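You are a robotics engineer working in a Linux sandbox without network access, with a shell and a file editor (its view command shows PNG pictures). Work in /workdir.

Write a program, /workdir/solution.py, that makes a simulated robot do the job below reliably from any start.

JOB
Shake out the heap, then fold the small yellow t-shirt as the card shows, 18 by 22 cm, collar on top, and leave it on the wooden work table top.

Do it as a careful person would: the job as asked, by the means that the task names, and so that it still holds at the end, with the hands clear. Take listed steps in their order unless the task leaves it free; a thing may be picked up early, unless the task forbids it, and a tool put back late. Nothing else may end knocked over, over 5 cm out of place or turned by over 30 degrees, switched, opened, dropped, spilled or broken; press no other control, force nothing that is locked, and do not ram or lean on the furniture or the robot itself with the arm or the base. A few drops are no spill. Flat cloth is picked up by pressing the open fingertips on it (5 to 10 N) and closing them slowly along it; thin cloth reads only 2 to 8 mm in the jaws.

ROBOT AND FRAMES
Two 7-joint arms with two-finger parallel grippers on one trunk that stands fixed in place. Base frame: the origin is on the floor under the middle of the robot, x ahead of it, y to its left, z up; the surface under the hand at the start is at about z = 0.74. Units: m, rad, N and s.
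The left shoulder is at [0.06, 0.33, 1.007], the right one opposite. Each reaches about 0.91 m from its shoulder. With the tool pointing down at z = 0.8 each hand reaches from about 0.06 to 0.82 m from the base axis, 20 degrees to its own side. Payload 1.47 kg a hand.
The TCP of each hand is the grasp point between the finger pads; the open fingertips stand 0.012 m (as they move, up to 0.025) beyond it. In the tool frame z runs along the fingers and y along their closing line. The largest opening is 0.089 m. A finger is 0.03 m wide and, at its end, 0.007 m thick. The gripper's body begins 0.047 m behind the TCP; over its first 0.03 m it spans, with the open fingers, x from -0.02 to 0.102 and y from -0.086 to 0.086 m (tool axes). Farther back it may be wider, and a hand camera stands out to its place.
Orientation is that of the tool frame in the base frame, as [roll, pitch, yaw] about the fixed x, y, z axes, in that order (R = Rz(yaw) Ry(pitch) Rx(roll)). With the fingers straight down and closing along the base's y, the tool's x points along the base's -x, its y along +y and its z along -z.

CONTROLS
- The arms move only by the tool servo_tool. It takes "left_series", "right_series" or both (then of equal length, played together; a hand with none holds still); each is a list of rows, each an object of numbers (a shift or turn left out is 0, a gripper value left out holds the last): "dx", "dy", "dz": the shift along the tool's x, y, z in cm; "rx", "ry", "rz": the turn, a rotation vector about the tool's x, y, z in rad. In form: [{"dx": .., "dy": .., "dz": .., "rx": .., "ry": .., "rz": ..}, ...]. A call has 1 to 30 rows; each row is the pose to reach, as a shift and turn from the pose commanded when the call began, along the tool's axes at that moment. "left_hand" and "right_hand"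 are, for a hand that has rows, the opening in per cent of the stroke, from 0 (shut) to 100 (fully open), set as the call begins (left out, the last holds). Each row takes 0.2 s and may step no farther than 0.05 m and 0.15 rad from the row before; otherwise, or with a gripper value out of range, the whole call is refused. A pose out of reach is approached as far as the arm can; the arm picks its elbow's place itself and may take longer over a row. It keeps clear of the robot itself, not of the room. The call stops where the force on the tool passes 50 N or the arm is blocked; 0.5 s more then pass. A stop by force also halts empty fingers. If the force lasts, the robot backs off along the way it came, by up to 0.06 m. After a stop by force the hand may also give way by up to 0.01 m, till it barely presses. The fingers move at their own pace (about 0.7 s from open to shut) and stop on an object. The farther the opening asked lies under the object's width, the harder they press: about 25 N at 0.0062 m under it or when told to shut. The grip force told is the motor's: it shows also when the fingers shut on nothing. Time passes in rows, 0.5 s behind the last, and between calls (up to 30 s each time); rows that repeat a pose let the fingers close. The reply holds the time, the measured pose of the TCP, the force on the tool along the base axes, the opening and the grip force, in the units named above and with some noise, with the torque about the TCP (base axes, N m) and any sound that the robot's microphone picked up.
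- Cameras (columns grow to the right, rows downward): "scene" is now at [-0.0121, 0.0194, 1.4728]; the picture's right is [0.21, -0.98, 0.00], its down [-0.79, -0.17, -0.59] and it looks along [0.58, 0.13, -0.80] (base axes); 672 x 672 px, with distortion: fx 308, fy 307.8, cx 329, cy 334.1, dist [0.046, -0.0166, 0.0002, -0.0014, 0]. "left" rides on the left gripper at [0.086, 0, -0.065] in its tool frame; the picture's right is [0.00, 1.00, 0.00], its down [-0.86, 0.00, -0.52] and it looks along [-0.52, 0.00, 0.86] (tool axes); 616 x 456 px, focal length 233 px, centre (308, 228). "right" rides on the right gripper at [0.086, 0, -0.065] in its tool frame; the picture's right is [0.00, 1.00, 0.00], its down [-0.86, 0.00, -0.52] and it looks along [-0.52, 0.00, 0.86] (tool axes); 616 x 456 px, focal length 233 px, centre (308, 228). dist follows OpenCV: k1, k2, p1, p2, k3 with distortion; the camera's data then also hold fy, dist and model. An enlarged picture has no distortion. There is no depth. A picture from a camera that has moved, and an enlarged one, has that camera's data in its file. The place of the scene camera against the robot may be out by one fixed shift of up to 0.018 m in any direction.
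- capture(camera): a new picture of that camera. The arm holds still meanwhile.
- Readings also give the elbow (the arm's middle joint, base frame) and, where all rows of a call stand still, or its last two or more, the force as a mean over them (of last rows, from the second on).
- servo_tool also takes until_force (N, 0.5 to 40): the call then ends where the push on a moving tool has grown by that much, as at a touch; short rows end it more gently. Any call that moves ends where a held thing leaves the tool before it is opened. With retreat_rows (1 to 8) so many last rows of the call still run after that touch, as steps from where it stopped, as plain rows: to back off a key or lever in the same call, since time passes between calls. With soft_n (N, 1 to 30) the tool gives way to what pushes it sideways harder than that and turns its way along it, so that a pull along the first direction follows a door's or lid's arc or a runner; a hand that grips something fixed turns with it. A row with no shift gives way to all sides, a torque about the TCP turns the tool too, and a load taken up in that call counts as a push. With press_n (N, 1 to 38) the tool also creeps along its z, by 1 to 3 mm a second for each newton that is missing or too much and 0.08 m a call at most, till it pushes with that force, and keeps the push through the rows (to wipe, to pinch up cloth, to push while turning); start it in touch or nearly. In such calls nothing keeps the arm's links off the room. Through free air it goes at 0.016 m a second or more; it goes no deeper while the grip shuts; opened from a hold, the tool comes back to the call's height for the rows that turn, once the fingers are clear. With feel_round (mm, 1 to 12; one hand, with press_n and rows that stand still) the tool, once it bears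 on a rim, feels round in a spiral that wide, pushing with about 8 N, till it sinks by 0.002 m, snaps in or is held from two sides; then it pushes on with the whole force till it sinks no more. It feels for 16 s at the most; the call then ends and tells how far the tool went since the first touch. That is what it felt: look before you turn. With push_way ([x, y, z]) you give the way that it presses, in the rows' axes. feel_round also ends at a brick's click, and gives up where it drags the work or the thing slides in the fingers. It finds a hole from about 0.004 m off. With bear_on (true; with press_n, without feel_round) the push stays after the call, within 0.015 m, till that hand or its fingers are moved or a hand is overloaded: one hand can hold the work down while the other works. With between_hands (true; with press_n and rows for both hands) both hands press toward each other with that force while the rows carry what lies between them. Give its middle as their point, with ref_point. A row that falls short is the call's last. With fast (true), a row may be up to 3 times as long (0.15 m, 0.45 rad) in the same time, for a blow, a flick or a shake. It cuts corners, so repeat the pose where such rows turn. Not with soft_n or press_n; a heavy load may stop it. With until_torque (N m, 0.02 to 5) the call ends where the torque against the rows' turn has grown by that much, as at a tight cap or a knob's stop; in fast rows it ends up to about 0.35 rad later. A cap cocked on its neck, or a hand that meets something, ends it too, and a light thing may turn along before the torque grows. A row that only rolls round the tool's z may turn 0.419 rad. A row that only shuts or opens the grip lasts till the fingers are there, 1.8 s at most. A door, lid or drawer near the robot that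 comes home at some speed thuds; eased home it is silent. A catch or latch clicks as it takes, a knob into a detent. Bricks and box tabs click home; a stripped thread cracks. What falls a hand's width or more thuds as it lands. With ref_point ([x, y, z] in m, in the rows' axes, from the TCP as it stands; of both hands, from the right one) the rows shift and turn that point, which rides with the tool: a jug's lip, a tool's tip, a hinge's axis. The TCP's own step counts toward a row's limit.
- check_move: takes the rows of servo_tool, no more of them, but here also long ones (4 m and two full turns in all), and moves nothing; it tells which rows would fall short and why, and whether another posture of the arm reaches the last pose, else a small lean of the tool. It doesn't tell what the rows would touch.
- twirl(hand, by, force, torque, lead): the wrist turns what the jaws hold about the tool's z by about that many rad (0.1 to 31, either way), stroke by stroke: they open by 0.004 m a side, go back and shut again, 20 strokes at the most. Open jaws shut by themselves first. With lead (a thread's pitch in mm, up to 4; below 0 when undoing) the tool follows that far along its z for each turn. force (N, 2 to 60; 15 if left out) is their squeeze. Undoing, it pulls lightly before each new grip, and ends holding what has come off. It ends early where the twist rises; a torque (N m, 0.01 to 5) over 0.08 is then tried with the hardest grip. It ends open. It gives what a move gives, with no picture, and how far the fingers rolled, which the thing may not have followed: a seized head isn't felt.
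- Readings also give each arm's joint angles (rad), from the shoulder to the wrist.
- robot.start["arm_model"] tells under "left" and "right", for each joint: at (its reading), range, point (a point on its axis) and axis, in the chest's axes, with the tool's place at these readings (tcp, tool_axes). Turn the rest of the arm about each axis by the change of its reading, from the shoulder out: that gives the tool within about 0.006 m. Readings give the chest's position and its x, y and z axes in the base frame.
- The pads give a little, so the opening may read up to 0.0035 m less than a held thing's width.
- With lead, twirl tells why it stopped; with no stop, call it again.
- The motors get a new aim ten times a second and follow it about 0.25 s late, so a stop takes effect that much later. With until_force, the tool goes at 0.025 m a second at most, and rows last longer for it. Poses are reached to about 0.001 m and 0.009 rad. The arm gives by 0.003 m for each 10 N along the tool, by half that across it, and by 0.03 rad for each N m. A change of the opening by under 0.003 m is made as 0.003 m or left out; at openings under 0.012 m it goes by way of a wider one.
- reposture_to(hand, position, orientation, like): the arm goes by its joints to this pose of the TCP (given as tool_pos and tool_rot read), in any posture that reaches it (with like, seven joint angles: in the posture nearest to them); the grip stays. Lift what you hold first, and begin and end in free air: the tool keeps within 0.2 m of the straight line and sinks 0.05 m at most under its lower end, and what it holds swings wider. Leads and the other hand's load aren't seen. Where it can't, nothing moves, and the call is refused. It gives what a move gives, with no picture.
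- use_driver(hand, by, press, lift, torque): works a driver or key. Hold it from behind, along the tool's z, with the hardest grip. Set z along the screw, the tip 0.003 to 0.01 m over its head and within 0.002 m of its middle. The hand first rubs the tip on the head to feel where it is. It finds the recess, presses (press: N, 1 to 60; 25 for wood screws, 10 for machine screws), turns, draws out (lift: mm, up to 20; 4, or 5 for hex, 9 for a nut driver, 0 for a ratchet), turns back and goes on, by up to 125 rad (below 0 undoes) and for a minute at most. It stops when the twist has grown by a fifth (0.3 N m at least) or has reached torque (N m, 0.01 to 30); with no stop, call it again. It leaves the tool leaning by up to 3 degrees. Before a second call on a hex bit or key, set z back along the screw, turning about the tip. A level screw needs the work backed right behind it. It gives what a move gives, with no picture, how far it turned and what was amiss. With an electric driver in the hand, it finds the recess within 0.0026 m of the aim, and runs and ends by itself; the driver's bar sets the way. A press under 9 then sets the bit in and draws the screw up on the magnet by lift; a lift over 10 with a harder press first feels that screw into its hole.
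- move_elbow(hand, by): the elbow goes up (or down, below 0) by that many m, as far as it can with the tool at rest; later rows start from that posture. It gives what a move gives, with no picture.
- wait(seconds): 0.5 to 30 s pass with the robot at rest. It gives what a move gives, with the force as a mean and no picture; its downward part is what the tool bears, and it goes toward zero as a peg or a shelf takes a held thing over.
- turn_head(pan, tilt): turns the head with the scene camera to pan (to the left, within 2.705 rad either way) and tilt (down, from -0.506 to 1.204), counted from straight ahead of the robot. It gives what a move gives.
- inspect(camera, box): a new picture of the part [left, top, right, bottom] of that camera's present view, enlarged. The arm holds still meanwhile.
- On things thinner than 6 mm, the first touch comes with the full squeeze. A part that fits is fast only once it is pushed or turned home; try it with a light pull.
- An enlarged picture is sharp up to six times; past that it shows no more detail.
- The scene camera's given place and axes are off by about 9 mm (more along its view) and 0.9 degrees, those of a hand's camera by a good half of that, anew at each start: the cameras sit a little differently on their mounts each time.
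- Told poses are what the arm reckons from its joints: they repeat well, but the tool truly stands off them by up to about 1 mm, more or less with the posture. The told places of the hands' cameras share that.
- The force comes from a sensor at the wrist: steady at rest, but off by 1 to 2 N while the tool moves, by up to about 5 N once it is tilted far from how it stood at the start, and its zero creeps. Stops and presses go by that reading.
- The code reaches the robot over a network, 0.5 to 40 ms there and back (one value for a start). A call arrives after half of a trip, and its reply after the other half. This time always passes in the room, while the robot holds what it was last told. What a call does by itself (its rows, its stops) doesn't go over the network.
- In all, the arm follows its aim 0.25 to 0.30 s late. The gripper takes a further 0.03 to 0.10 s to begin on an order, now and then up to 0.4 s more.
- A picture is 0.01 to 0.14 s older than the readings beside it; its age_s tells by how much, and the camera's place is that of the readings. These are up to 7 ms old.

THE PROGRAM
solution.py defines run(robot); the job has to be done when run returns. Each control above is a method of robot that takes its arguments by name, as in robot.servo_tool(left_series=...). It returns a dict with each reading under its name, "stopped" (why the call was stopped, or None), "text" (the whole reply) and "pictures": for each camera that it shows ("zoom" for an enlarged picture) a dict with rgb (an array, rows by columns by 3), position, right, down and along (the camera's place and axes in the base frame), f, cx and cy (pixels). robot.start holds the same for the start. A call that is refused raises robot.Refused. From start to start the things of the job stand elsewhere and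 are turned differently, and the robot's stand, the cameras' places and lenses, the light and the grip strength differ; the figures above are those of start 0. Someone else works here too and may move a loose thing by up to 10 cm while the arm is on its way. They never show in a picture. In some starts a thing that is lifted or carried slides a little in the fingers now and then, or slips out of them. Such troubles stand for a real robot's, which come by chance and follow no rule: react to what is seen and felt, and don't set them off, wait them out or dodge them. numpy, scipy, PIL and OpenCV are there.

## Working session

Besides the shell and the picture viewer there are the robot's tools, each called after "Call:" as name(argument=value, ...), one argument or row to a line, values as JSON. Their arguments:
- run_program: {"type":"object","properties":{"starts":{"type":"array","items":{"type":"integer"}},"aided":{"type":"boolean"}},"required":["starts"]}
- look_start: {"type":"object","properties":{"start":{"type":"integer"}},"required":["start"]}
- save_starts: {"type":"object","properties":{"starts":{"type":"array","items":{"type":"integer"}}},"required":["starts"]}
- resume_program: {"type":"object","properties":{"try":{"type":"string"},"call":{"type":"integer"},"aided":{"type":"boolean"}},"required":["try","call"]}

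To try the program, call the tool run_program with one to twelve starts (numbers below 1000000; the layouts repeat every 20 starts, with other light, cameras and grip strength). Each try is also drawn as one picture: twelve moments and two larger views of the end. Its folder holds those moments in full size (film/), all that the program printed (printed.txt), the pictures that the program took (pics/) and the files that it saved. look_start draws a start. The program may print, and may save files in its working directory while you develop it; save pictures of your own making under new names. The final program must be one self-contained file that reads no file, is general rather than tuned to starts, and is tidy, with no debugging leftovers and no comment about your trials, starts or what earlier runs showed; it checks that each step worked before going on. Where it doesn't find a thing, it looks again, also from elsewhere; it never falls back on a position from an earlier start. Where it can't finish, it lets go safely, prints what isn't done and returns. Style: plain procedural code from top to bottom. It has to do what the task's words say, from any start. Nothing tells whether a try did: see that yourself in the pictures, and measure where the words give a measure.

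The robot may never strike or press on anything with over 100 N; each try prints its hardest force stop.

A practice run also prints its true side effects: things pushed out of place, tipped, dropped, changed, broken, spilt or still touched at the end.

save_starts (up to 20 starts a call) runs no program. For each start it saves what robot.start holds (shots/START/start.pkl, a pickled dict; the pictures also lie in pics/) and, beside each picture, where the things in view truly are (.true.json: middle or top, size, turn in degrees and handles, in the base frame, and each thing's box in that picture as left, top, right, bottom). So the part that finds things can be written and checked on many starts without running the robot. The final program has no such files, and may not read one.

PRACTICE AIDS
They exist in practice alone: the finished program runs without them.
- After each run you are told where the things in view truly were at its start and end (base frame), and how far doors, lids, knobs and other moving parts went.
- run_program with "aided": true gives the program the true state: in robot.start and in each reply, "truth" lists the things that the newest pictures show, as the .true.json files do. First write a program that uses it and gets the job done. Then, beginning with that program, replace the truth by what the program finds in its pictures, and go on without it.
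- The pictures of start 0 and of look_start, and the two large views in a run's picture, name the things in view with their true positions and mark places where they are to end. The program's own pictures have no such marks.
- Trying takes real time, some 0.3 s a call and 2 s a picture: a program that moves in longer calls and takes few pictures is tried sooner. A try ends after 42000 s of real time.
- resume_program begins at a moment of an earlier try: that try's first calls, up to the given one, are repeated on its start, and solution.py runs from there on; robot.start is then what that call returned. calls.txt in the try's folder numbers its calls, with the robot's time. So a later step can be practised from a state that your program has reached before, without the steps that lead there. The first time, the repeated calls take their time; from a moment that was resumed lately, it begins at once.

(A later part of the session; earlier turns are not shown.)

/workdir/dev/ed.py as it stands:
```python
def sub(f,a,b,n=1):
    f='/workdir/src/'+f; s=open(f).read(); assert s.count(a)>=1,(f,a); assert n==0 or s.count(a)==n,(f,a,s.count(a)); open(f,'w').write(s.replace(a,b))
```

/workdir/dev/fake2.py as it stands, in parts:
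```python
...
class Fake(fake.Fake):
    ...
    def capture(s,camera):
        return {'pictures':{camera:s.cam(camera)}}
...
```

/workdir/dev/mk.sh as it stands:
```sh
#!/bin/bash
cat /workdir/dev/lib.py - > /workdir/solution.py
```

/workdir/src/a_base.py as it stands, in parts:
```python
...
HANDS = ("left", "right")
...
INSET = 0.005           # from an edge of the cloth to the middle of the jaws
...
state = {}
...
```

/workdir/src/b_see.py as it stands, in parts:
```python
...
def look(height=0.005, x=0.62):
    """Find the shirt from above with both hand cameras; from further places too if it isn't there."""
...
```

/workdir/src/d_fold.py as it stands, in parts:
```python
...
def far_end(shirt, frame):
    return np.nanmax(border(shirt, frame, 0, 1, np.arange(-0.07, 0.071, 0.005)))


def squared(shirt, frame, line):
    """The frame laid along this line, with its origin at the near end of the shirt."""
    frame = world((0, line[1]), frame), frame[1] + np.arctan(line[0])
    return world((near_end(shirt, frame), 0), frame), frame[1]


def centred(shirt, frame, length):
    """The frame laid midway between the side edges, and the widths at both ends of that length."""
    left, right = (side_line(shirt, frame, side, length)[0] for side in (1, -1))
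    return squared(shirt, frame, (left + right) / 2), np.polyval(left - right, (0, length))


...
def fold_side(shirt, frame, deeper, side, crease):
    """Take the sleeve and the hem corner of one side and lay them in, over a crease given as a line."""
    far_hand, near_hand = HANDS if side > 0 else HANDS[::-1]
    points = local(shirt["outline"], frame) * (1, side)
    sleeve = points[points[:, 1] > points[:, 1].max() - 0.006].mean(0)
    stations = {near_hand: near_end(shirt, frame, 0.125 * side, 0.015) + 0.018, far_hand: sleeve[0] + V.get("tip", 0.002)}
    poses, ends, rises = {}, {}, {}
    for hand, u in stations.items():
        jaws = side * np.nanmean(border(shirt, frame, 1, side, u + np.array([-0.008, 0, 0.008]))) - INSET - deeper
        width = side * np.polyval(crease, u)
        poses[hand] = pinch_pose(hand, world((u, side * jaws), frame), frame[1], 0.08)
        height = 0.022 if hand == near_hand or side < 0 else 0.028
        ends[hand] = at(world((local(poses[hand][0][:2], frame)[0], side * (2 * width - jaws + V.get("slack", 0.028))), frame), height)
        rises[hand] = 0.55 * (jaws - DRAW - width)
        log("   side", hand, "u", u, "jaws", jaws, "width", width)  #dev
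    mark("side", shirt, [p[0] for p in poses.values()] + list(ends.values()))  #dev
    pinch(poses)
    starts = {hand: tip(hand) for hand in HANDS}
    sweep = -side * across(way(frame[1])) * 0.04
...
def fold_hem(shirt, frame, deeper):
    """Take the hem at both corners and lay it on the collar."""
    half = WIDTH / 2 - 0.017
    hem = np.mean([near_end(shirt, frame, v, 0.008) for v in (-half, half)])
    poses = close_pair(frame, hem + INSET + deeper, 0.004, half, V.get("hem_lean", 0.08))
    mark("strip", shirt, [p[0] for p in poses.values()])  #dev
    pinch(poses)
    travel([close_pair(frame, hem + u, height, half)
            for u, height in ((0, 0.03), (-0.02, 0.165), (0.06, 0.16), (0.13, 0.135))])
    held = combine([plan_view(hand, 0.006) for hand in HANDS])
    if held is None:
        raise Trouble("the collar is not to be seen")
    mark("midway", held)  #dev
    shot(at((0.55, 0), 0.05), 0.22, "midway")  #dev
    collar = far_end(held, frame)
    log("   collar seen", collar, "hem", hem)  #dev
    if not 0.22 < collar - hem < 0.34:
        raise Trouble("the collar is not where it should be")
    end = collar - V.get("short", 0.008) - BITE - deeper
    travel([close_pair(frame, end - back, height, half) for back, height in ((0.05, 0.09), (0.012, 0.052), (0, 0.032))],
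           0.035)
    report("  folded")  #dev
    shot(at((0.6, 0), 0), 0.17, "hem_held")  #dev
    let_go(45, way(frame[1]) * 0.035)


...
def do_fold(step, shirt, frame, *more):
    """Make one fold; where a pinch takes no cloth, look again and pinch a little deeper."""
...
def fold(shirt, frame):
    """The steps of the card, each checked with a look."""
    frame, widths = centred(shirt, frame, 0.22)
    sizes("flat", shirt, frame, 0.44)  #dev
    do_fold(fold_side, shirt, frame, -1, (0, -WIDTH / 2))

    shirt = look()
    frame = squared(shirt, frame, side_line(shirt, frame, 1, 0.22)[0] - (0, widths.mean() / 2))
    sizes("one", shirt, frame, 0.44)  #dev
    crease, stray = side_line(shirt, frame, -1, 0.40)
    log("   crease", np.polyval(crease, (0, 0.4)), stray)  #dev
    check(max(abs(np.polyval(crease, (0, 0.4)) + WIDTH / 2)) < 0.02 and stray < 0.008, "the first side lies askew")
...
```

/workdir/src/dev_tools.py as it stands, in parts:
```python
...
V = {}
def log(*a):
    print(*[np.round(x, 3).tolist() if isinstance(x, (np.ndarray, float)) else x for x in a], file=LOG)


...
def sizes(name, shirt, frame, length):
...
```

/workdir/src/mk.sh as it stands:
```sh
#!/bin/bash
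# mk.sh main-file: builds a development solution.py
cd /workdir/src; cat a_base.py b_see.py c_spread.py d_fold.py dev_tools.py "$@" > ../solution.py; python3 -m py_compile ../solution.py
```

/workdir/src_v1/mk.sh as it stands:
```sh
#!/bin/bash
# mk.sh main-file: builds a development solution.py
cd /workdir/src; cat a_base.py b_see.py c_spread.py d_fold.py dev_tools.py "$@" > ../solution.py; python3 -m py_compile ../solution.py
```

View /workdir/tmp/a.png

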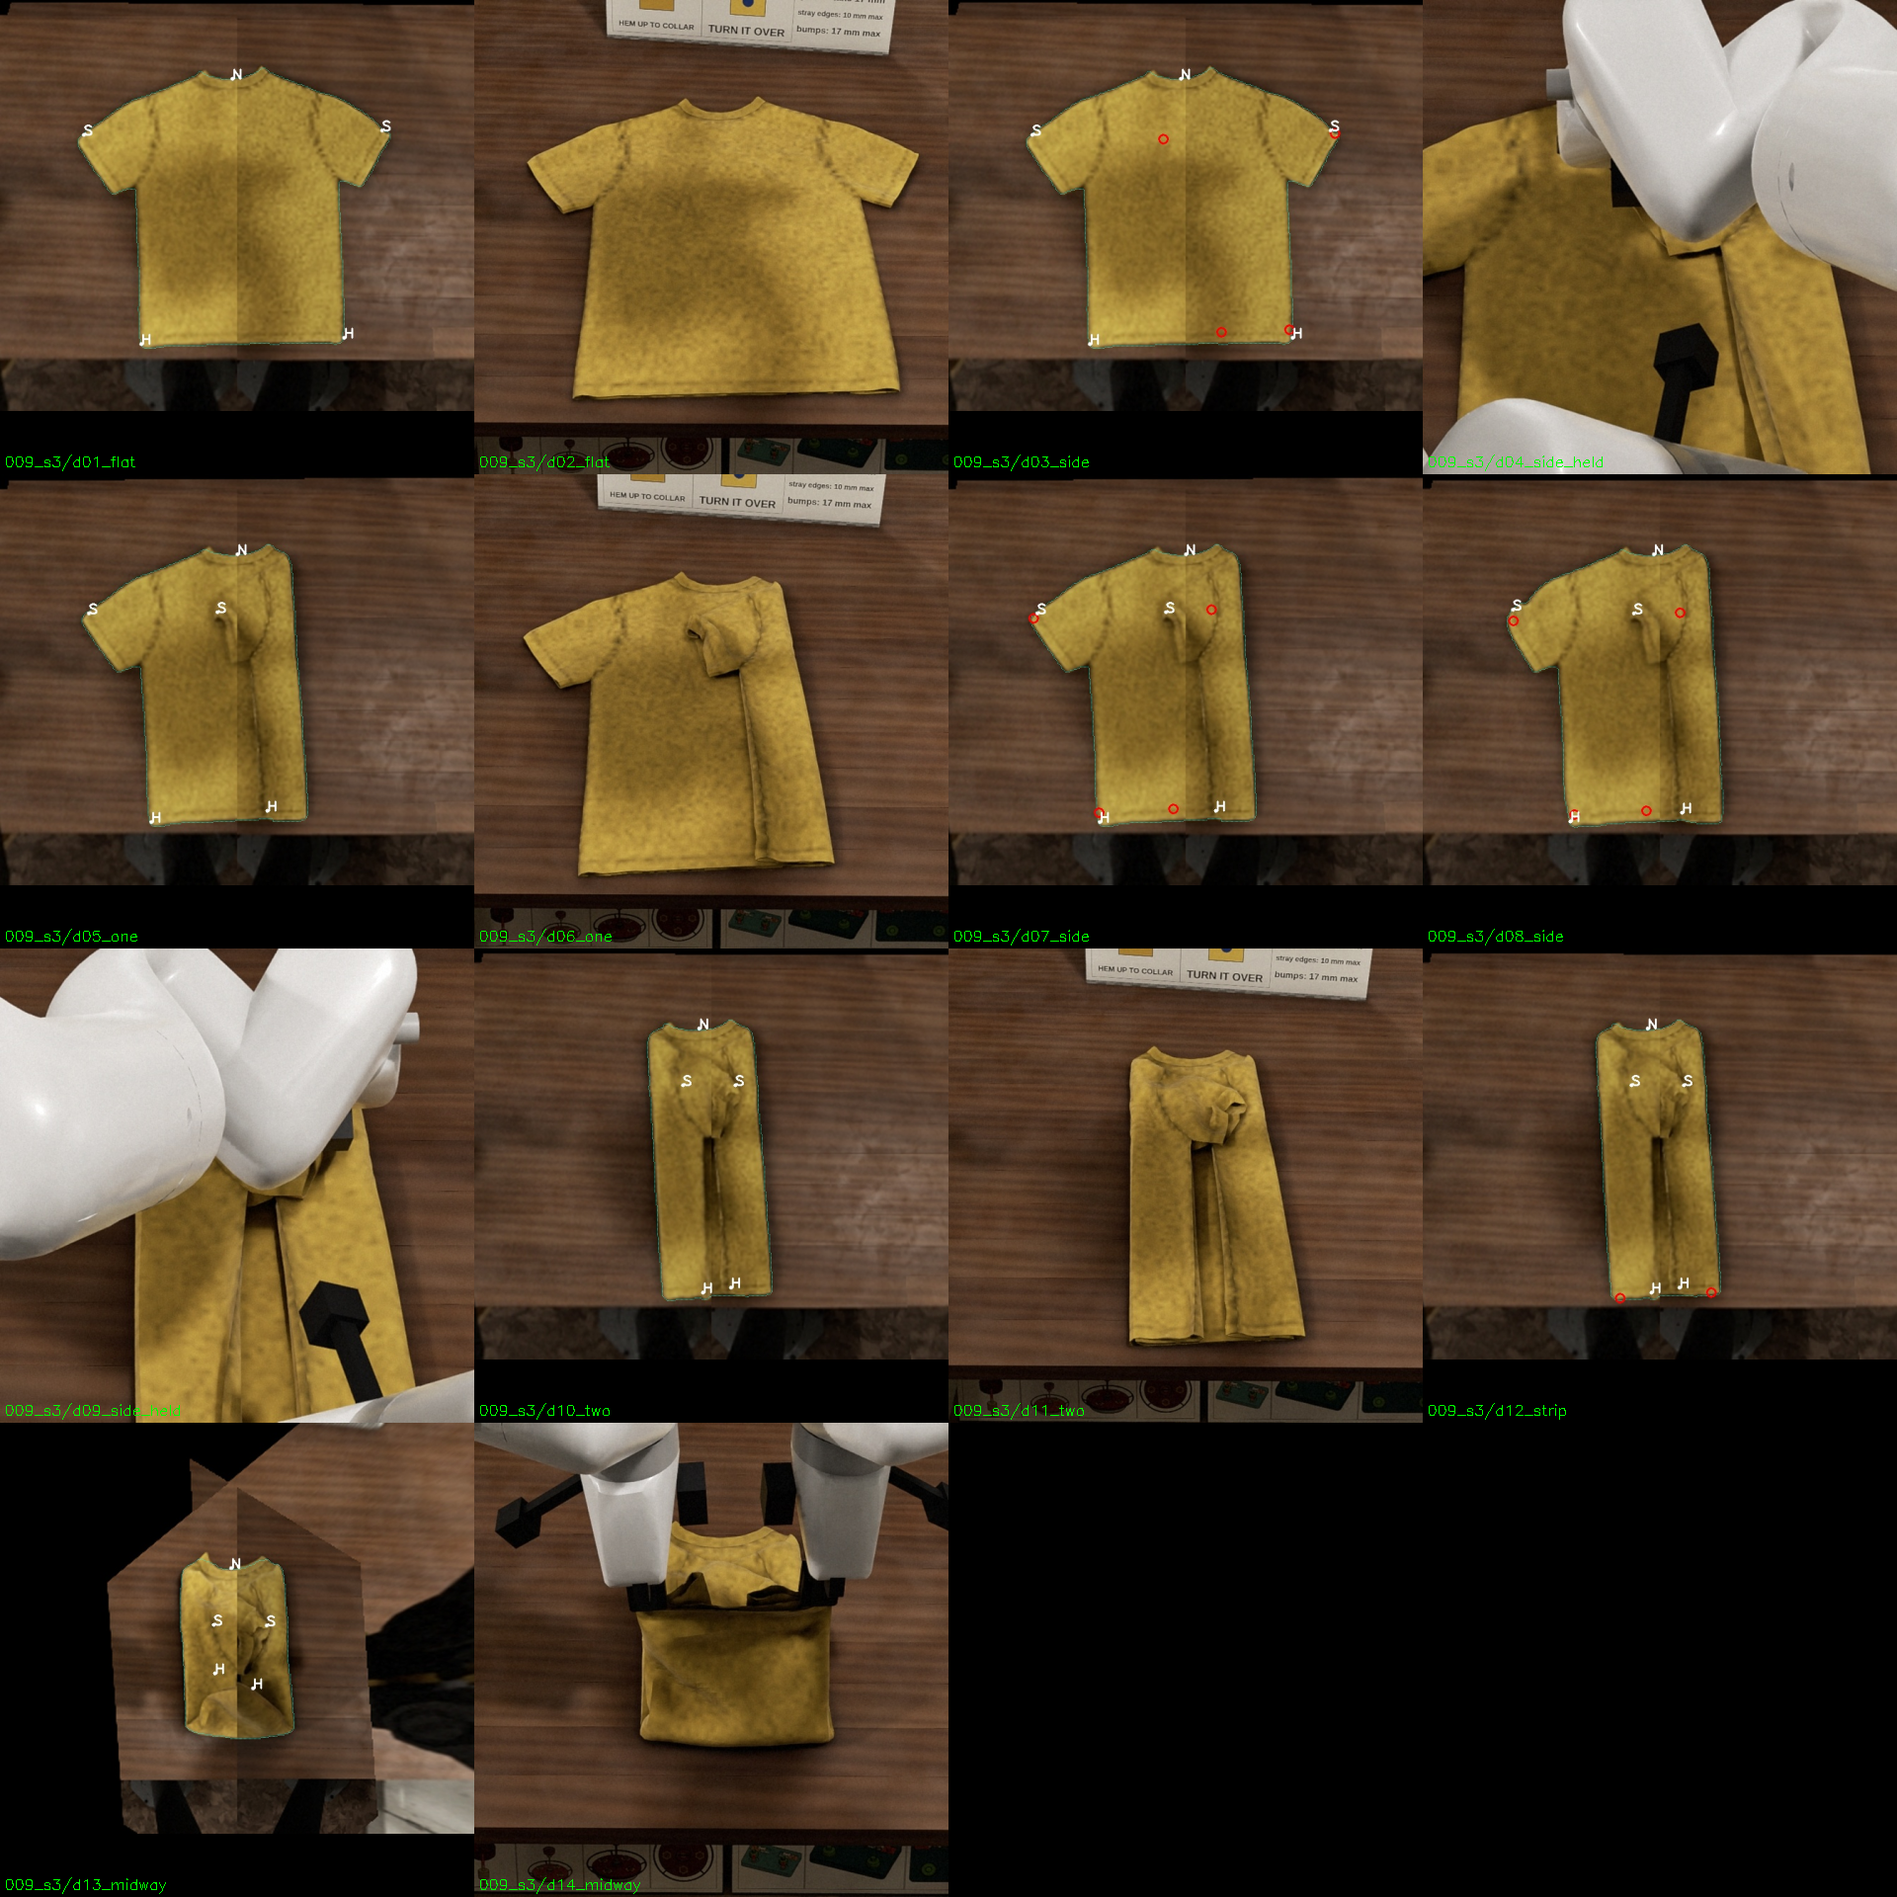

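```bash
cd /workdir; tail -22 runs/009_start3/calls.txt | tr '\n' ';'; grep mount runs/009_start3/log.txt; grep -B3 -A3 REPOST runs/009_start3/log.txt | grep -v " T " | cut -c1-150 | head -20
python3 - <<'E'
import sys; sys.path.insert(0,'/workdir/dev')
from ed import sub
sub('d_fold.py','0.22 < collar - hem < 0.34','0.25 < collar - hem < 0.39')
sub('d_fold.py','((0, 0.03), (-0.02, 0.165), (0.06, 0.16), (0.13, 0.135))','((0, 0.03), (-0.04, 0.18), (0.06, 0.165), (0.14, 0.14))')
sub('d_fold.py',"- INSET - deeper\n        width","- INSET - deeper\n        jaws -= 0.006 * (hand == near_hand)\n        width")
sub('d_fold.py','''    frame, widths = centred(shirt, frame, 0.22)
    sizes("flat"''','''    frame, widths = centred(shirt, frame, 0.22)
    sizes("flat"''')
E
cat > src/x_foldtest.py <<'E'


def quick(robot, mounts):
    state.update(robot=robot, reply=robot.start, table=0.74, shut=set(), held=[], edge=0.404)
    state["scene"] = robot.capture(camera="scene")["pictures"]["scene"]
    state["mount"] = {h: (np.array(e) / 1000, np.array(m)) for h, (m, e) in zip(HANDS, mounts)}


def from_strip(stage):
    frame = (np.array([0.42, -0.009]), 0.067)
    if stage <= 2:
        shirt = look(0.008)
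        frame, widths = centred(shirt, frame, 0.40)
        do_fold(fold_hem, shirt, frame)
    shirt = look(0.012, 0.56)
    frame, widths = centred(shirt, squared(shirt, frame, (0, 0)), 0.19)
    sizes("three", shirt, frame, 0.22)
    log("   widths", widths, "length", far_end(shirt, frame))
    do_fold(turn_over, shirt, frame)
    shirt = look(0.012, 0.54)
    frame, widths = centred(shirt, squared(shirt, frame, (0, 0)), 0.19)
    sizes("end", shirt, frame, 0.22)
    log("   widths", widths, "length", far_end(shirt, frame), "print", len(shirt["print"]))


def run(robot):
    try:
        log("start", time.strftime("%H:%M:%S"))
        V.update(lenient=True)
        quick(robot, [([-95.75, 59.25, 77.75, 58.5], [4.428, -3.697, -4.424, 0.336, 1.612, 1.492]),
                      ([-95.75, 60.5, 102.0, 62.0], [-1.391, -1.007, 9.753, 1.072, -1.345, -3.469])])
        from_strip(2)
    except Exception:
        log(traceback.format_exc())
        print("CRASH")
    log("end", time.strftime("%H:%M:%S"))
E
src/mk.sh x_foldtest.py
```

```text
124 169.8 s servo_tool;125 171.2 s servo_tool;126 172.7 s servo_tool;127 174.2 s servo_tool;128 176.2 s servo_tool;129 176.2 s inspect;130 178.9 s servo_tool;131 181.9 s servo_tool;132 184.1 s servo_tool;133 187.3 s reposture_to;134 188.9 s servo_tool;135 188.9 s capture;136 188.9 s capture;137 189.0 s inspect;138 190.8 s servo_tool;139 192.2 s servo_tool;140 193.5 s servo_tool;141 195.2 s servo_tool;142 198.4 s servo_tool;143 198.4 s capture;144 198.4 s capture;145 198.5 s inspect;   mount [-95.75, 60.5, 102.0, 62.25] [-1.398, -1.054, 9.753, 1.081, -1.505, -4.065] 4.736
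   mount [-95.5, 59.25, 77.75, 58.5] [4.373, -3.739, -4.588, 0.329, 1.596, 1.496] 2.432
      servo 3 rows 3.4 s 11 real   
      servo 4 rows 2.1 s 6 real   
REPOSTURE left [-0.792, 0.452, 1.475, 1.531, -0.656, 1.309, 0.702]
      servo 1 rows 1.5 s 6 real   
look t 153.8 | l [0.619, 0.151, 1.1] F [0.5, -0.1, -0.1] w 0.0887 | r [0.621, -0.15, 1.102] F [-0.2, 0.1, -0.2] w 0.0883
        Q [0.372, 0.105, -0.019, 1.574, -0.115, 1.154, 0.382] [0.487, 0.11, -0.14, 1.56, -0.112, 1.161, 0.374]
--
      servo 3 rows 3.0 s 11 real   
      servo 4 rows 2.2 s 6 real   
REPOSTURE right [-0.81, 0.489, 1.527, 1.532, -0.707, 1.332, 0.731]
      servo 1 rows 1.6 s 4 real   
look t 188.9 | l [0.619, 0.15, 1.101] F [0.6, 0.0, -0.2] w 0.0887 | r [0.619, -0.15, 1.1] F [-0.3, 0.2, -0.4] w 0.0887
        Q [0.426, 0.103, -0.073, 1.573, -0.115, 1.154, 0.386] [0.361, 0.103, -0.003, 1.576, -0.126, 1.152, 0.393]
```

```bash
cd /workdir; ls; ls src dev runs; wc -l src/*.py; cat src/mk.sh; cat src/a_base.py
```

```text
__pycache__
dev
pics
runs
shots
solution.py
src
src_v1
start0
tmp
dev:
base.py
ed.py
exp2.py
fake.py
fake2.py
kin.py
lg.sh
lib.py
mk.sh
parts.py
sheet.py
unfold1.py
vis.py

runs:
001_start0
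003_start0
004_start1
004_start2
004_start3
004_start4
005_start0
005_start1
005_start11
005_start12
005_start2
005_start3
005_start4
005_start5
005_start6
005_start7
005_start8
005_start9
006_start0
006_start2
006_start3
006_start5
007_start3
008_start0
008_start1
008_start2
008_start4
009_start3

src:
a_base.py
b_see.py
c_spread.py
d_fold.py
dev_tools.py
mk.sh
x_both.py
x_foldtest.py
  239 src/a_base.py
  238 src/b_see.py
  256 src/c_spread.py
  202 src/d_fold.py
   68 src/dev_tools.py
   31 src/x_both.py
   36 src/x_foldtest.py
 1070 total
#!/bin/bash
# mk.sh main-file: builds a development solution.py
cd /workdir/src; cat a_base.py b_see.py c_spread.py d_fold.py dev_tools.py "$@" > ../solution.py; python3 -m py_compile ../solution.py
"""Shake out a heaped t-shirt and fold it as the card shows: face down, sides in, hem up, turn over."""
import cv2
import numpy as np
from scipy.optimize import least_squares, minimize
from scipy.spatial.transform import Rotation

HANDS = ("left", "right")
SIDE = {"left": 1.0, "right": -1.0}
UP = np.array([0.0, 0.0, 1.0])
TIP = 0.0245            # how far the nearly shut fingertips stand beyond the TCP
WIDTH, LENGTH = 0.18, 0.22          # the folded size on the card
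OPENING = 40            # per cent, for a pinch
INSET = 0.005           # from an edge of the cloth to the middle of the jaws
BITE = 0.022            # cloth that such a pinch takes, from the edge to the inner finger
DRAW = 0.016            # how far the inner finger draws the cloth along as it shuts

# The plan view of the table: rows run toward the robot, columns to its right.
CELL, FAR, LEFT = 0.002, 0.98, 0.56
GRID = np.stack(np.meshgrid(np.arange(FAR, 0.32, -CELL), np.arange(LEFT, -0.66, -CELL), indexing="ij"), -1)

# The flat shirt: along from the hem, and across from the middle.
HALF = np.array([(0, 0.161), (0.258, 0.161), (0.252, 0.198), (0.335, 0.248), (0.392, 0.172), (0.428, 0.075),
                 (0.443, 0.052), (0.43, 0.015)])
PATTERN = np.vstack([HALF, HALF[::-1] * (1, -1)])
PLACES = {"hem": (0.0, 0.161), "sleeve": (0.335, 0.248), "shoulder": (0.398, 0.152)}
MIDDLE = np.array([0.23, 0.0])

state = {}


class Trouble(Exception):
    """A step did not work; the shirt has to be put down and looked at again."""


class Missed(Trouble):
    """A pinch took no cloth."""


# ---------------------------------------------------------------- geometry

def unit(v):
    return np.asarray(v, float) / max(np.linalg.norm(v), 1e-9)


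def way(angle):
    return np.array([np.cos(angle), np.sin(angle)])


def angle_of(v):
    return float(np.arctan2(v[1], v[0]))


def across(v):
    return np.array([-v[1], v[0]])


def wrap(angle, period=2 * np.pi):
    return (angle + period / 2) % period - period / 2


def at(xy, height):
    return np.array([xy[0], xy[1], state["table"] + height])


def down(heading=0.0, lean=0.0, toward=None):
    """Tool axes: fingers down, camera on the side of heading, fingertips swung by lean to the side of toward."""
    toward = heading if toward is None else toward
    tilt = Rotation.from_rotvec(np.array([np.sin(toward), -np.cos(toward), 0.0]) * lean)
    return (tilt * Rotation.from_euler("z", heading)).as_matrix() @ np.diag([1.0, -1.0, -1.0])


def shoulder(hand):
    return np.array([0.06, 0.33 * SIDE[hand], 1.007])


def azimuth(hand, point):
    return angle_of(point[:2] - shoulder(hand)[:2])


def reaches(hand, point, axes):
    wrist = point - (0.247 + TIP) * axes[:, 2] - shoulder(hand)
    along = wrist @ axes[:, 2]
    return np.hypot(along, np.linalg.norm(wrist - along * axes[:, 2]) - 0.076) < 0.625


def pose(hand, point, heading, least=0.0, toward=None):
    """The fingertips at point, with the tool leaning no more than the reach asks for."""
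    toward = azimuth(hand, point) if toward is None else toward
    for lean in np.arange(least, 1.4, 0.02):
        axes = down(heading, lean, toward)
        if reaches(hand, point, axes):
            break
    return point, axes


def arm_points(hand, point, axes):
    """Points along the forearm, wrist, gripper and camera, with the elbow up."""
    flange = point - (0.247 + TIP) * axes[:, 2]
    back = shoulder(hand) - flange
    wrist = flange + 0.076 * unit(back - (back @ axes[:, 2]) * axes[:, 2])
    line = wrist - shoulder(hand)
    span = min(np.linalg.norm(line), 0.645)
    along = (0.298 ** 2 - 0.351 ** 2 + span ** 2) / (2 * span)
    lift = unit(UP - unit(line)[2] * unit(line)) * np.sqrt(max(0.298 ** 2 - along ** 2, 0))
    elbow = shoulder(hand) + unit(line) * along + lift
    body = point - 0.1 * axes[:, 2]
    joints = [elbow, wrist, flange, body, body + 0.065 * axes[:, 0]]
    return np.vstack([np.linspace(a, b, 8) for a, b in zip(joints, joints[1:])])


def gap(poses):
    """The least distance between the middle lines of the two arms."""
    left, right = (arm_points(hand, *poses[hand]) for hand in HANDS)
    return np.linalg.norm(left[:, None] - right, axis=-1).min()


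# ---------------------------------------------------------------- moving

def axes_of(hand):
    return Rotation.from_euler("xyz", state["reply"][hand + "_tool_rot"]).as_matrix()


def heading_of(hand):
    axes = axes_of(hand)
    return angle_of(axes[:2, 0] - axes[:2, 2] * axes[2, 0] / (axes[2, 2] - 1))


def tip(hand):
    return np.array(state["reply"][hand + "_tool_pos"]) + axes_of(hand)[:, 2] * TIP


def holds(hand):
    return 0.0008 < state["reply"][hand + "_grip_width"] < 0.03 and hand in state["shut"]


def row(hand, point, axes):
    start = axes_of(hand)
    shift = start.T @ (point - axes[:, 2] * TIP - state["reply"][hand + "_tool_pos"]) * 100
    turn = Rotation.from_matrix(start.T @ axes).as_rotvec()
    return dict(zip(("dx", "dy", "dz", "rx", "ry", "rz"), (round(float(v), 4) for v in (*shift, *turn))))


def play(paths, opening=None, **options):
    """Run the hands through lists of poses; raises Trouble at a stop or where the cloth is lost."""
    if opening is not None:
        state["shut"] = state["shut"] | set(paths) if opening == 0 else state["shut"] - set(paths)
    count = len(next(iter(paths.values())))
    for first in range(0, count, 30):
        call = dict(options)
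        for hand, path in paths.items():
            call[hand + "_series"] = [row(hand, *p) for p in path[first:first + 30]]
            if opening is not None:
                call[hand + "_hand"] = opening
        t, t0 = time.time(), state["reply"]["time"]  #dev
        state["reply"] = state["robot"].servo_tool(**call)
        miss = max(np.linalg.norm(tip(h) - paths[h][min(first + 29, count - 1)][0]) for h in paths)  #dev
        log("      servo", min(30, count - first), "rows", round(state["reply"]["time"] - t0, 1), "s", round(time.time() - t), "real", state["reply"]["stopped"] or "", "MISS %.3f" % miss if miss > 0.006 and "press_n" not in options else "", "GAP %.3f" % g if (g := min(gap({h: paths[h][k] if h in paths else (tip(h), axes_of(h)) for h in HANDS}) for k in range(count))) < 0.15 else "")  #dev
        if state["reply"]["stopped"] and "until_force" not in options:
            raise Trouble("a move was stopped: " + state["reply"]["stopped"])
        if not all(holds(hand) for hand in state["shut"]):
            raise Missed("a pinch took no cloth") if opening == 0 else Trouble("a hand has lost the cloth")


def travel(stations, step=0.045, opening=None, **options):
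    """Go through stations (hand: pose, and maybe a step of their own) in straight lines."""
    hands = [hand for hand in HANDS if any(hand in station for station in stations)]
    now = {hand: (tip(hand), axes_of(hand)) for hand in hands}
    paths = {hand: [] for hand in hands}
    for station in stations:
        goal = {hand: station.get(hand, now[hand]) for hand in hands}
        turns = {hand: Rotation.from_matrix(now[hand][1].T @ goal[hand][1]).as_rotvec() for hand in hands}
        count = 1
        for hand in hands:
            far = np.linalg.norm(goal[hand][0] - now[hand][0]) + TIP * np.linalg.norm(turns[hand][:2])
            count = max(count, far / station.get("step", step),
                        np.linalg.norm(turns[hand]) / (0.3 if options.get("fast") else 0.135))
        for share in np.linspace(0, 1, int(np.ceil(count)) + 1)[1:]:
            for hand in hands:
                point, axes = now[hand]
                paths[hand].append((point + (goal[hand][0] - point) * share,
                                    axes @ Rotation.from_rotvec(turns[hand] * share).as_matrix()))
        now = goal
    play(paths, opening, **options)


def take_posture(hand, point, axes):
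    """Go to a pose by the joints, with the elbow up and the forearm untwisted."""
    state["reply"] = state["robot"].reposture_to(
        hand=hand, position=(point - axes[:, 2] * TIP).tolist(),
        orientation=Rotation.from_matrix(axes).as_euler("xyz").tolist(), like=[0.25, -0.1, 0, 2.0, 0, 1.2, 0.25])


def raised(hands, by):
    return {hand: (tip(hand) + UP * by, axes_of(hand)) for hand in hands}


def aside(hand):
    return at((0.40, 0.46 * SIDE[hand]), 0.38), down(0.3 * SIDE[hand])


def pinch_pose(hand, xy, heading, least=0.0):
    """A pose on the table, closing across heading with level fingertips; turned and leant if the reach asks for it."""
    line = azimuth(hand, xy)
    off = wrap(heading - line, np.pi)
    for share in (1.0, 0.75, 0.5, 0.25, 0.0):
        for lean in np.arange(least, 0.6 if share else 1.0, 0.04):
            axes = down(line + off * share, lean)
            point = at(xy + way(line + off * share) * min(0.01, 0.04 * lean), 0.0)
            if reaches(hand, point + UP * 0.03, axes):
                return point, axes
    return point, axes


def hover(poses, height):
    """The poses with the lowest corner of the fingers that far above them, back along the fingers."""
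    return {hand: (point + UP * 0.015 * abs(axes[2, 0]) + (UP - axes[:, 2]) / 2 * height, axes)
            for hand, (point, axes) in poses.items()}


def pinch(poses, opening=OPENING, force=6):
    """Press the open fingertips on the cloth and shut them along it."""
    first = {hand: aside(hand) for hand in HANDS} | hover(poses, 0.11)
    travel([first], 0.1, opening, fast=True)
    travel([hover(poses, 0.04), dict(hover(poses, 0.008), step=0.03)])
    play({hand: [(tip(hand), axes_of(hand))] * 4 for hand in poses}, press_n=force)
    report("  pressed")  #dev
    play({hand: [(tip(hand) + axes_of(hand)[:, 0] * 0.0002 * k, axes_of(hand)) for k in (1, 2, 1)]
          for hand in poses}, 0, press_n=force)
    report("  closed")  #dev


def let_go(opening=55, sweep=(0.0, 0.0)):
    """Open the hands that are shut, stroke the cloth flat with a sweep and draw them up, clear of it."""
    hands = sorted(state["shut"])
    stations = [{hand: (tip(hand) + (UP - axes_of(hand)[:, 2]) / 2 * height + np.append(sweep, 0) * share, axes_of(hand))
                 for hand in hands}
                for height, share in ((0.001, 0), (0.002, 0), (0.003, 0.1), (0.005, 0.5), (0.012, 0.9), (0.05, 1), (0.09, 1))]
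    travel(stations, opening=opening)
    report("  released")  #dev
```

```bash
cd /workdir; cat src/b_see.py
```

```text
# ---------------------------------------------------------------- seeing

def project(picture, points):
    points = np.asarray(points, float) - picture["position"]
    depth = np.maximum(points @ picture["along"], 1e-3)
    x, y = points @ picture["right"] / depth, points @ picture["down"] / depth
    if picture.get("dist") is not None:
        k1, k2, p1, p2, k3 = picture["dist"]
        r = np.minimum(x * x + y * y, 3)
        gain = 1 + k1 * r + k2 * r * r + k3 * r ** 3
        x, y = x * gain + 2 * p1 * x * y + p2 * (r + 2 * x * x), y * gain + p1 * (r + 2 * y * y) + 2 * p2 * x * y
    return np.stack([x * picture["f"] + picture["cx"], y * picture.get("fy", picture["f"]) + picture["cy"]], -1) - 0.5


def yellow(rgb):
    r, g, b = np.moveaxis(cv2.GaussianBlur(rgb.astype(np.float32), (0, 0), 0.7), -1, 0)
    return (g - b > 0.30 * (r + 6)) & (g - b > 0.52 * (r - b)) & (r > 0.9 * g)


def blue(rgb):
    r, g, b = np.moveaxis(cv2.GaussianBlur(rgb.astype(np.float32), (0, 0), 0.7), -1, 0)
    return (b > 1.25 * r + 4) & (b > 1.2 * g + 3)


def finger_marks(rgb):
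    """The innermost column and the top row of each open finger in a hand camera's picture."""
    bright = cv2.resize(rgb[235:345, 160:456].max(-1).astype(np.float32), None, fx=4, fy=4,
                        interpolation=cv2.INTER_CUBIC)
    marks = []
    for part, side in ((bright[:, :592], -1), (bright[:, :591:-1], 1)):
        part = cv2.GaussianBlur(part, (0, 0), 2)
        dark = part < (np.percentile(part, 5) + np.percentile(part, 50)) / 2
        _, labels, sizes, _ = cv2.connectedComponentsWithStats(dark.astype(np.uint8))
        finger = labels == 1 + np.argmax(sizes[1:, 4])
        top = np.argmax(finger.sum(1) >= 16)
        inner = np.argmax(finger[top:top + 240].sum(0)[::-1] >= 16)
        marks += [side * inner / 4, 7 + top / 4]
    return np.array(marks)


def mount_error(picture):
    """How the camera sits on its mount (shift and turn in its own axes), from where it sees its fingers."""
    marks = finger_marks(picture["rgb"])
    corners = np.array([(-0.0444, 0.044, 0.1146), (-0.047, 0.02327, 0.1025),
                        (0.0444, 0.044, 0.1146), (0.047, 0.02327, 0.1025)])

    def misfit(error):
        seen = Rotation.from_rotvec(error[3:]).inv().apply(corners - error[:3])
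        pixels = seen[range(4), [0, 1, 0, 1]] / seen[:, 2] * picture["f"]
        return np.r_[(pixels - marks) / 0.7, error[:3] / 0.0035, error[3:] / 0.005]

    fit = least_squares(misfit, np.zeros(6))
    log("   mount", marks, fit.x * 1000, fit.cost)  #dev
    return (fit.x, marks) if fit.cost < 16 else None


def plan_view(hand, height):
    """A hand camera's picture laid on the plane at that height over the table, and where it is valid."""
    picture = dict(state["robot"].capture(camera=hand)["pictures"][hand])
    error, marks = state["mount"][hand]
    axes = np.stack([picture["right"], picture["down"], picture["along"]], 1)
    picture["position"] = picture["position"] + axes @ error[:3]
    picture["right"], picture["down"], picture["along"] = (axes @ Rotation.from_rotvec(error[3:]).as_matrix()).T
    pixels = project(picture, np.dstack([GRID, np.full(GRID.shape[:2], state["table"] + height)]))
    u, v = np.moveaxis(pixels.astype(np.float32), -1, 0)
    x, y = u - picture["cx"], v - picture["cy"]
    free = y < min(marks[1], marks[3]) - 5
    if hand not in state["shut"]:
        free |= (x > marks[0] + 6) & (x < marks[2] - 6) & (y < 150)
    return cv2.remap(picture["rgb"], u, v, cv2.INTER_LINEAR), free & (abs(x) < picture["cx"] - 2) & (v > 1)


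def lookout(x=0.62, y=0.0, lean=0.33):
    return {hand: pose(hand, at((x, y + 0.15 * SIDE[hand]), 0.36), 0.0, lean, 0.0) for hand in HANDS}


def go_and_rest(station):
    travel([station], 0.1, 100, fast=True)
    for hand, (point, axes) in station.items():
        joints = state["reply"][hand + "_joint angles"]
        if max(abs(joints[2]), abs(joints[4])) > 1.3 or np.linalg.norm(tip(hand) - point) > 0.02:
            log("REPOSTURE", hand, joints)  #dev
            take_posture(hand, point, axes)
    travel([station])


def biggest(mask):
    """The largest patch of a mask, filled, with its outline on the table; None if there is none to speak of."""
    mask = cv2.morphologyEx(mask.astype(np.uint8), cv2.MORPH_OPEN, np.ones((3, 3)))
    mask = cv2.morphologyEx(mask, cv2.MORPH_CLOSE, np.ones((5, 5)))
    contours = cv2.findContours(mask, cv2.RETR_EXTERNAL, cv2.CHAIN_APPROX_NONE)[0]
    contour = max(contours, key=cv2.contourArea, default=None)
    if contour is None or cv2.contourArea(contour) * CELL ** 2 < 0.006:
        return None
    return cv2.drawContours(np.zeros_like(mask), [contour], 0, 1, -1) > 0, GRID[contour[:, 0, 1], contour[:, 0, 0]]


def combine(views):
    """The shirt as all views that see a place agree on it: its mask, outline and the blue of its print."""
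    cloth = np.any([valid for _, valid in views], 0)
    for rgb, valid in views:
        near = cv2.dilate(yellow(rgb).astype(np.uint8), np.ones((21, 21))) > 0
        ink = cv2.dilate((blue(rgb) & near).astype(np.uint8), np.ones((3, 3))) > 0
        cloth &= yellow(rgb) | ink | ~valid
    found = biggest(cloth)
    if found is None:
        return None
    ink = np.any([blue(rgb) & valid for rgb, valid in views], 0) & found[0]
    return {"mask": found[0], "outline": found[1], "print": GRID[ink], "views": views}


def look(height=0.005, x=0.62):
    """Find the shirt from above with both hand cameras; from further places too if it isn't there."""
    for y in (0.0, 0.15, -0.15):
        go_and_rest(lookout(x, y))
        shirt = combine([plan_view(hand, height) for hand in HANDS])
        if shirt:
            report("look")  #dev
            return shirt
    raise Trouble("the shirt is not to be seen on the table")


def front_edge(views):
    """Where the table top begins, seen as the sharpest rise in brightness ahead of the robot."""
    rows = (GRID[:, 0, 0] < 0.55)
    rises = []
    for rgb, valid in views:
        red = np.log(rgb[..., 0] + 8.0)
        usable = valid & ~yellow(rgb) & (abs(GRID[..., 1]) < 0.3)
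        rises.append(np.where(np.roll(usable, 2, 0) & np.roll(usable, -2, 0),
                              np.roll(red, 2, 0) - np.roll(red, -2, 0), 0)[rows][:-2])
    return float(GRID[rows, 0, 0][np.argmax(np.hstack(rises).sum(1))])


def print_faces_robot(place):
    """Whether the head camera sees the blue of the print about this place on the hanging shirt."""
    scene = state["scene"]
    centre = project(scene, place)
    half = 0.09 * scene["f"] / ((place - scene["position"]) @ scene["along"])
    box = [int(v) for v in np.clip(np.r_[centre - half, centre + half], 0, scene["rgb"].shape[0])]
    rgb = state["robot"].inspect(camera="scene", box=box)["pictures"]["zoom"]["rgb"]
    dump("face", rgb)  #dev
    log("   face: blue", blue(rgb).mean(), "yellow", yellow(rgb).mean())  #dev
    return blue(rgb).mean() > 0.008


# ---------------------------------------------------------------- the shirt's pattern, folded over once

def rim(polygon, spacing=0.01):
    return np.vstack([np.linspace(a, b, int(np.linalg.norm(b - a) / spacing) + 1, endpoint=False)
                      for a, b in zip(polygon, np.roll(polygon, -1, 0))])


def beyond(fit, points):
    """How far points of the pattern lie beyond the crease of fit = (x, y, turn, crease angle, crease offset)."""
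    return (np.asarray(points) - MIDDLE) @ way(fit[3]) - fit[4]


def placed(fit, points):
    return fit[:2] + (np.asarray(points) - MIDDLE) @ np.array([way(fit[2]), across(way(fit[2]))])


def folded(fit, points):
    """Where points of the pattern lie on the table."""
    return placed(fit, points - 2 * np.maximum(beyond(fit, points), 0)[..., None] * way(fit[3]))


def drawn(fit, edge, shrink=2):
    depth = beyond(fit, edge)[:, None]
    picture = np.zeros((GRID.shape[0] // shrink, GRID.shape[1] // shrink), np.uint8)
    for shift in (np.maximum(depth, 0), depth + np.maximum(depth, 0)) if depth.max() > 0 else (0 * depth,):
        cells = ((FAR, LEFT) - placed(fit, edge - shift * way(fit[3])))[:, ::-1] / CELL / shrink
        cv2.fillPoly(picture, [np.round(cells * 16).astype(np.int32)], 1, shift=4)
    return picture


def signature(mask, shrink=2):
    """The middle of a shape and how far it reaches from there in 72 directions."""
    points = GRID[::shrink, ::shrink][:mask.shape[0], :mask.shape[1]][mask > 0]
    centre = points.mean(0)
    offsets = points - centre
    reach = np.zeros(72)
    sectors = np.round(np.arctan2(offsets[:, 1], offsets[:, 0]) / (np.pi / 36)).astype(int) % 72
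    np.maximum.at(reach, sectors, np.linalg.norm(offsets, axis=1))
    return centre, reach


def fit_pattern(shirt):
    """The place and single crease of the pattern that best explain the outline, and the share they explain."""
    edge = rim(PATTERN)
    if "shapes" not in state:
        creases = [(0.0, 0.4)] + [(a, d) for a in np.arange(36) * np.pi / 18 for d in np.arange(0, 0.2, 0.02)]
        state["shapes"] = [(crease, *signature(drawn(np.array([0.65, 0, 0, *crease]), edge))) for crease in creases]
    mask = shirt["mask"][::2, ::2][:GRID.shape[0] // 2, :GRID.shape[1] // 2].astype(np.uint8)
    centre, reach = signature(mask)
    turned = np.array([np.roll(reach, -k) for k in range(72)])
    guesses = []
    for crease, middle, shape in state["shapes"]:
        errors = np.abs(turned - shape).mean(1)
        turn = np.argmin(errors) * np.pi / 36
        origin = centre + ((0.65, 0) - middle) @ np.array([way(turn), across(way(turn))])
        guesses.append((errors.min(), np.array([*origin, turn, *crease])))
    guesses.sort(key=lambda guess: guess[0])
    starts = []
    for _, fit in guesses:
        if all(abs(wrap(fit[2] - s[2])) > 0.4 or abs(wrap(fit[3] - s[3])) > 0.4 for s in starts):
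            starts.append(fit)
        if len(starts) == 7:
            break

    def unexplained(fit):
        model = drawn(fit, edge)
        return cv2.countNonZero(model ^ mask) / cv2.countNonZero(model | mask)

    steps = np.vstack([np.zeros(5), np.diag([0.015, 0.015, 0.08, 0.15, 0.02])])
    results = [minimize(unexplained, fit, method="Nelder-Mead",
                        options={"initial_simplex": fit + steps, "maxfev": 220}) for fit in starts]
    best = min(results, key=lambda result: result.fun)
    state["others"] = sorted((round(1 - r.fun, 3), np.round(r.x[2:], 2).tolist()) for r in results)[::-1]  #dev
    return best.x, 1 - best.fun


def nearest(outline, point):
    return outline[np.argmin(np.linalg.norm(outline - point, axis=1))]


def free_place(shirt, fit, name, side):
    """A named place of the pattern on the outline, if it is seen there with no other part of the shirt on it."""
    place = np.array(PLACES[name]) * (1, side)
    point = folded(fit, place)
    cloth = np.vstack([MIDDLE + (rim(PATTERN) - MIDDLE) * share for share in np.linspace(0.1, 1, 16)])
    foreign = folded(fit, cloth[np.linalg.norm(cloth - place, axis=1) > 0.09])
    seen = nearest(shirt["outline"], point)
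    if beyond(fit, place) > 0.025 or np.linalg.norm(foreign - point, axis=1).min() < 0.028:
        return None
    return seen if np.linalg.norm(seen - point) < (0.02 if name == "shoulder" else 0.03) else None
```

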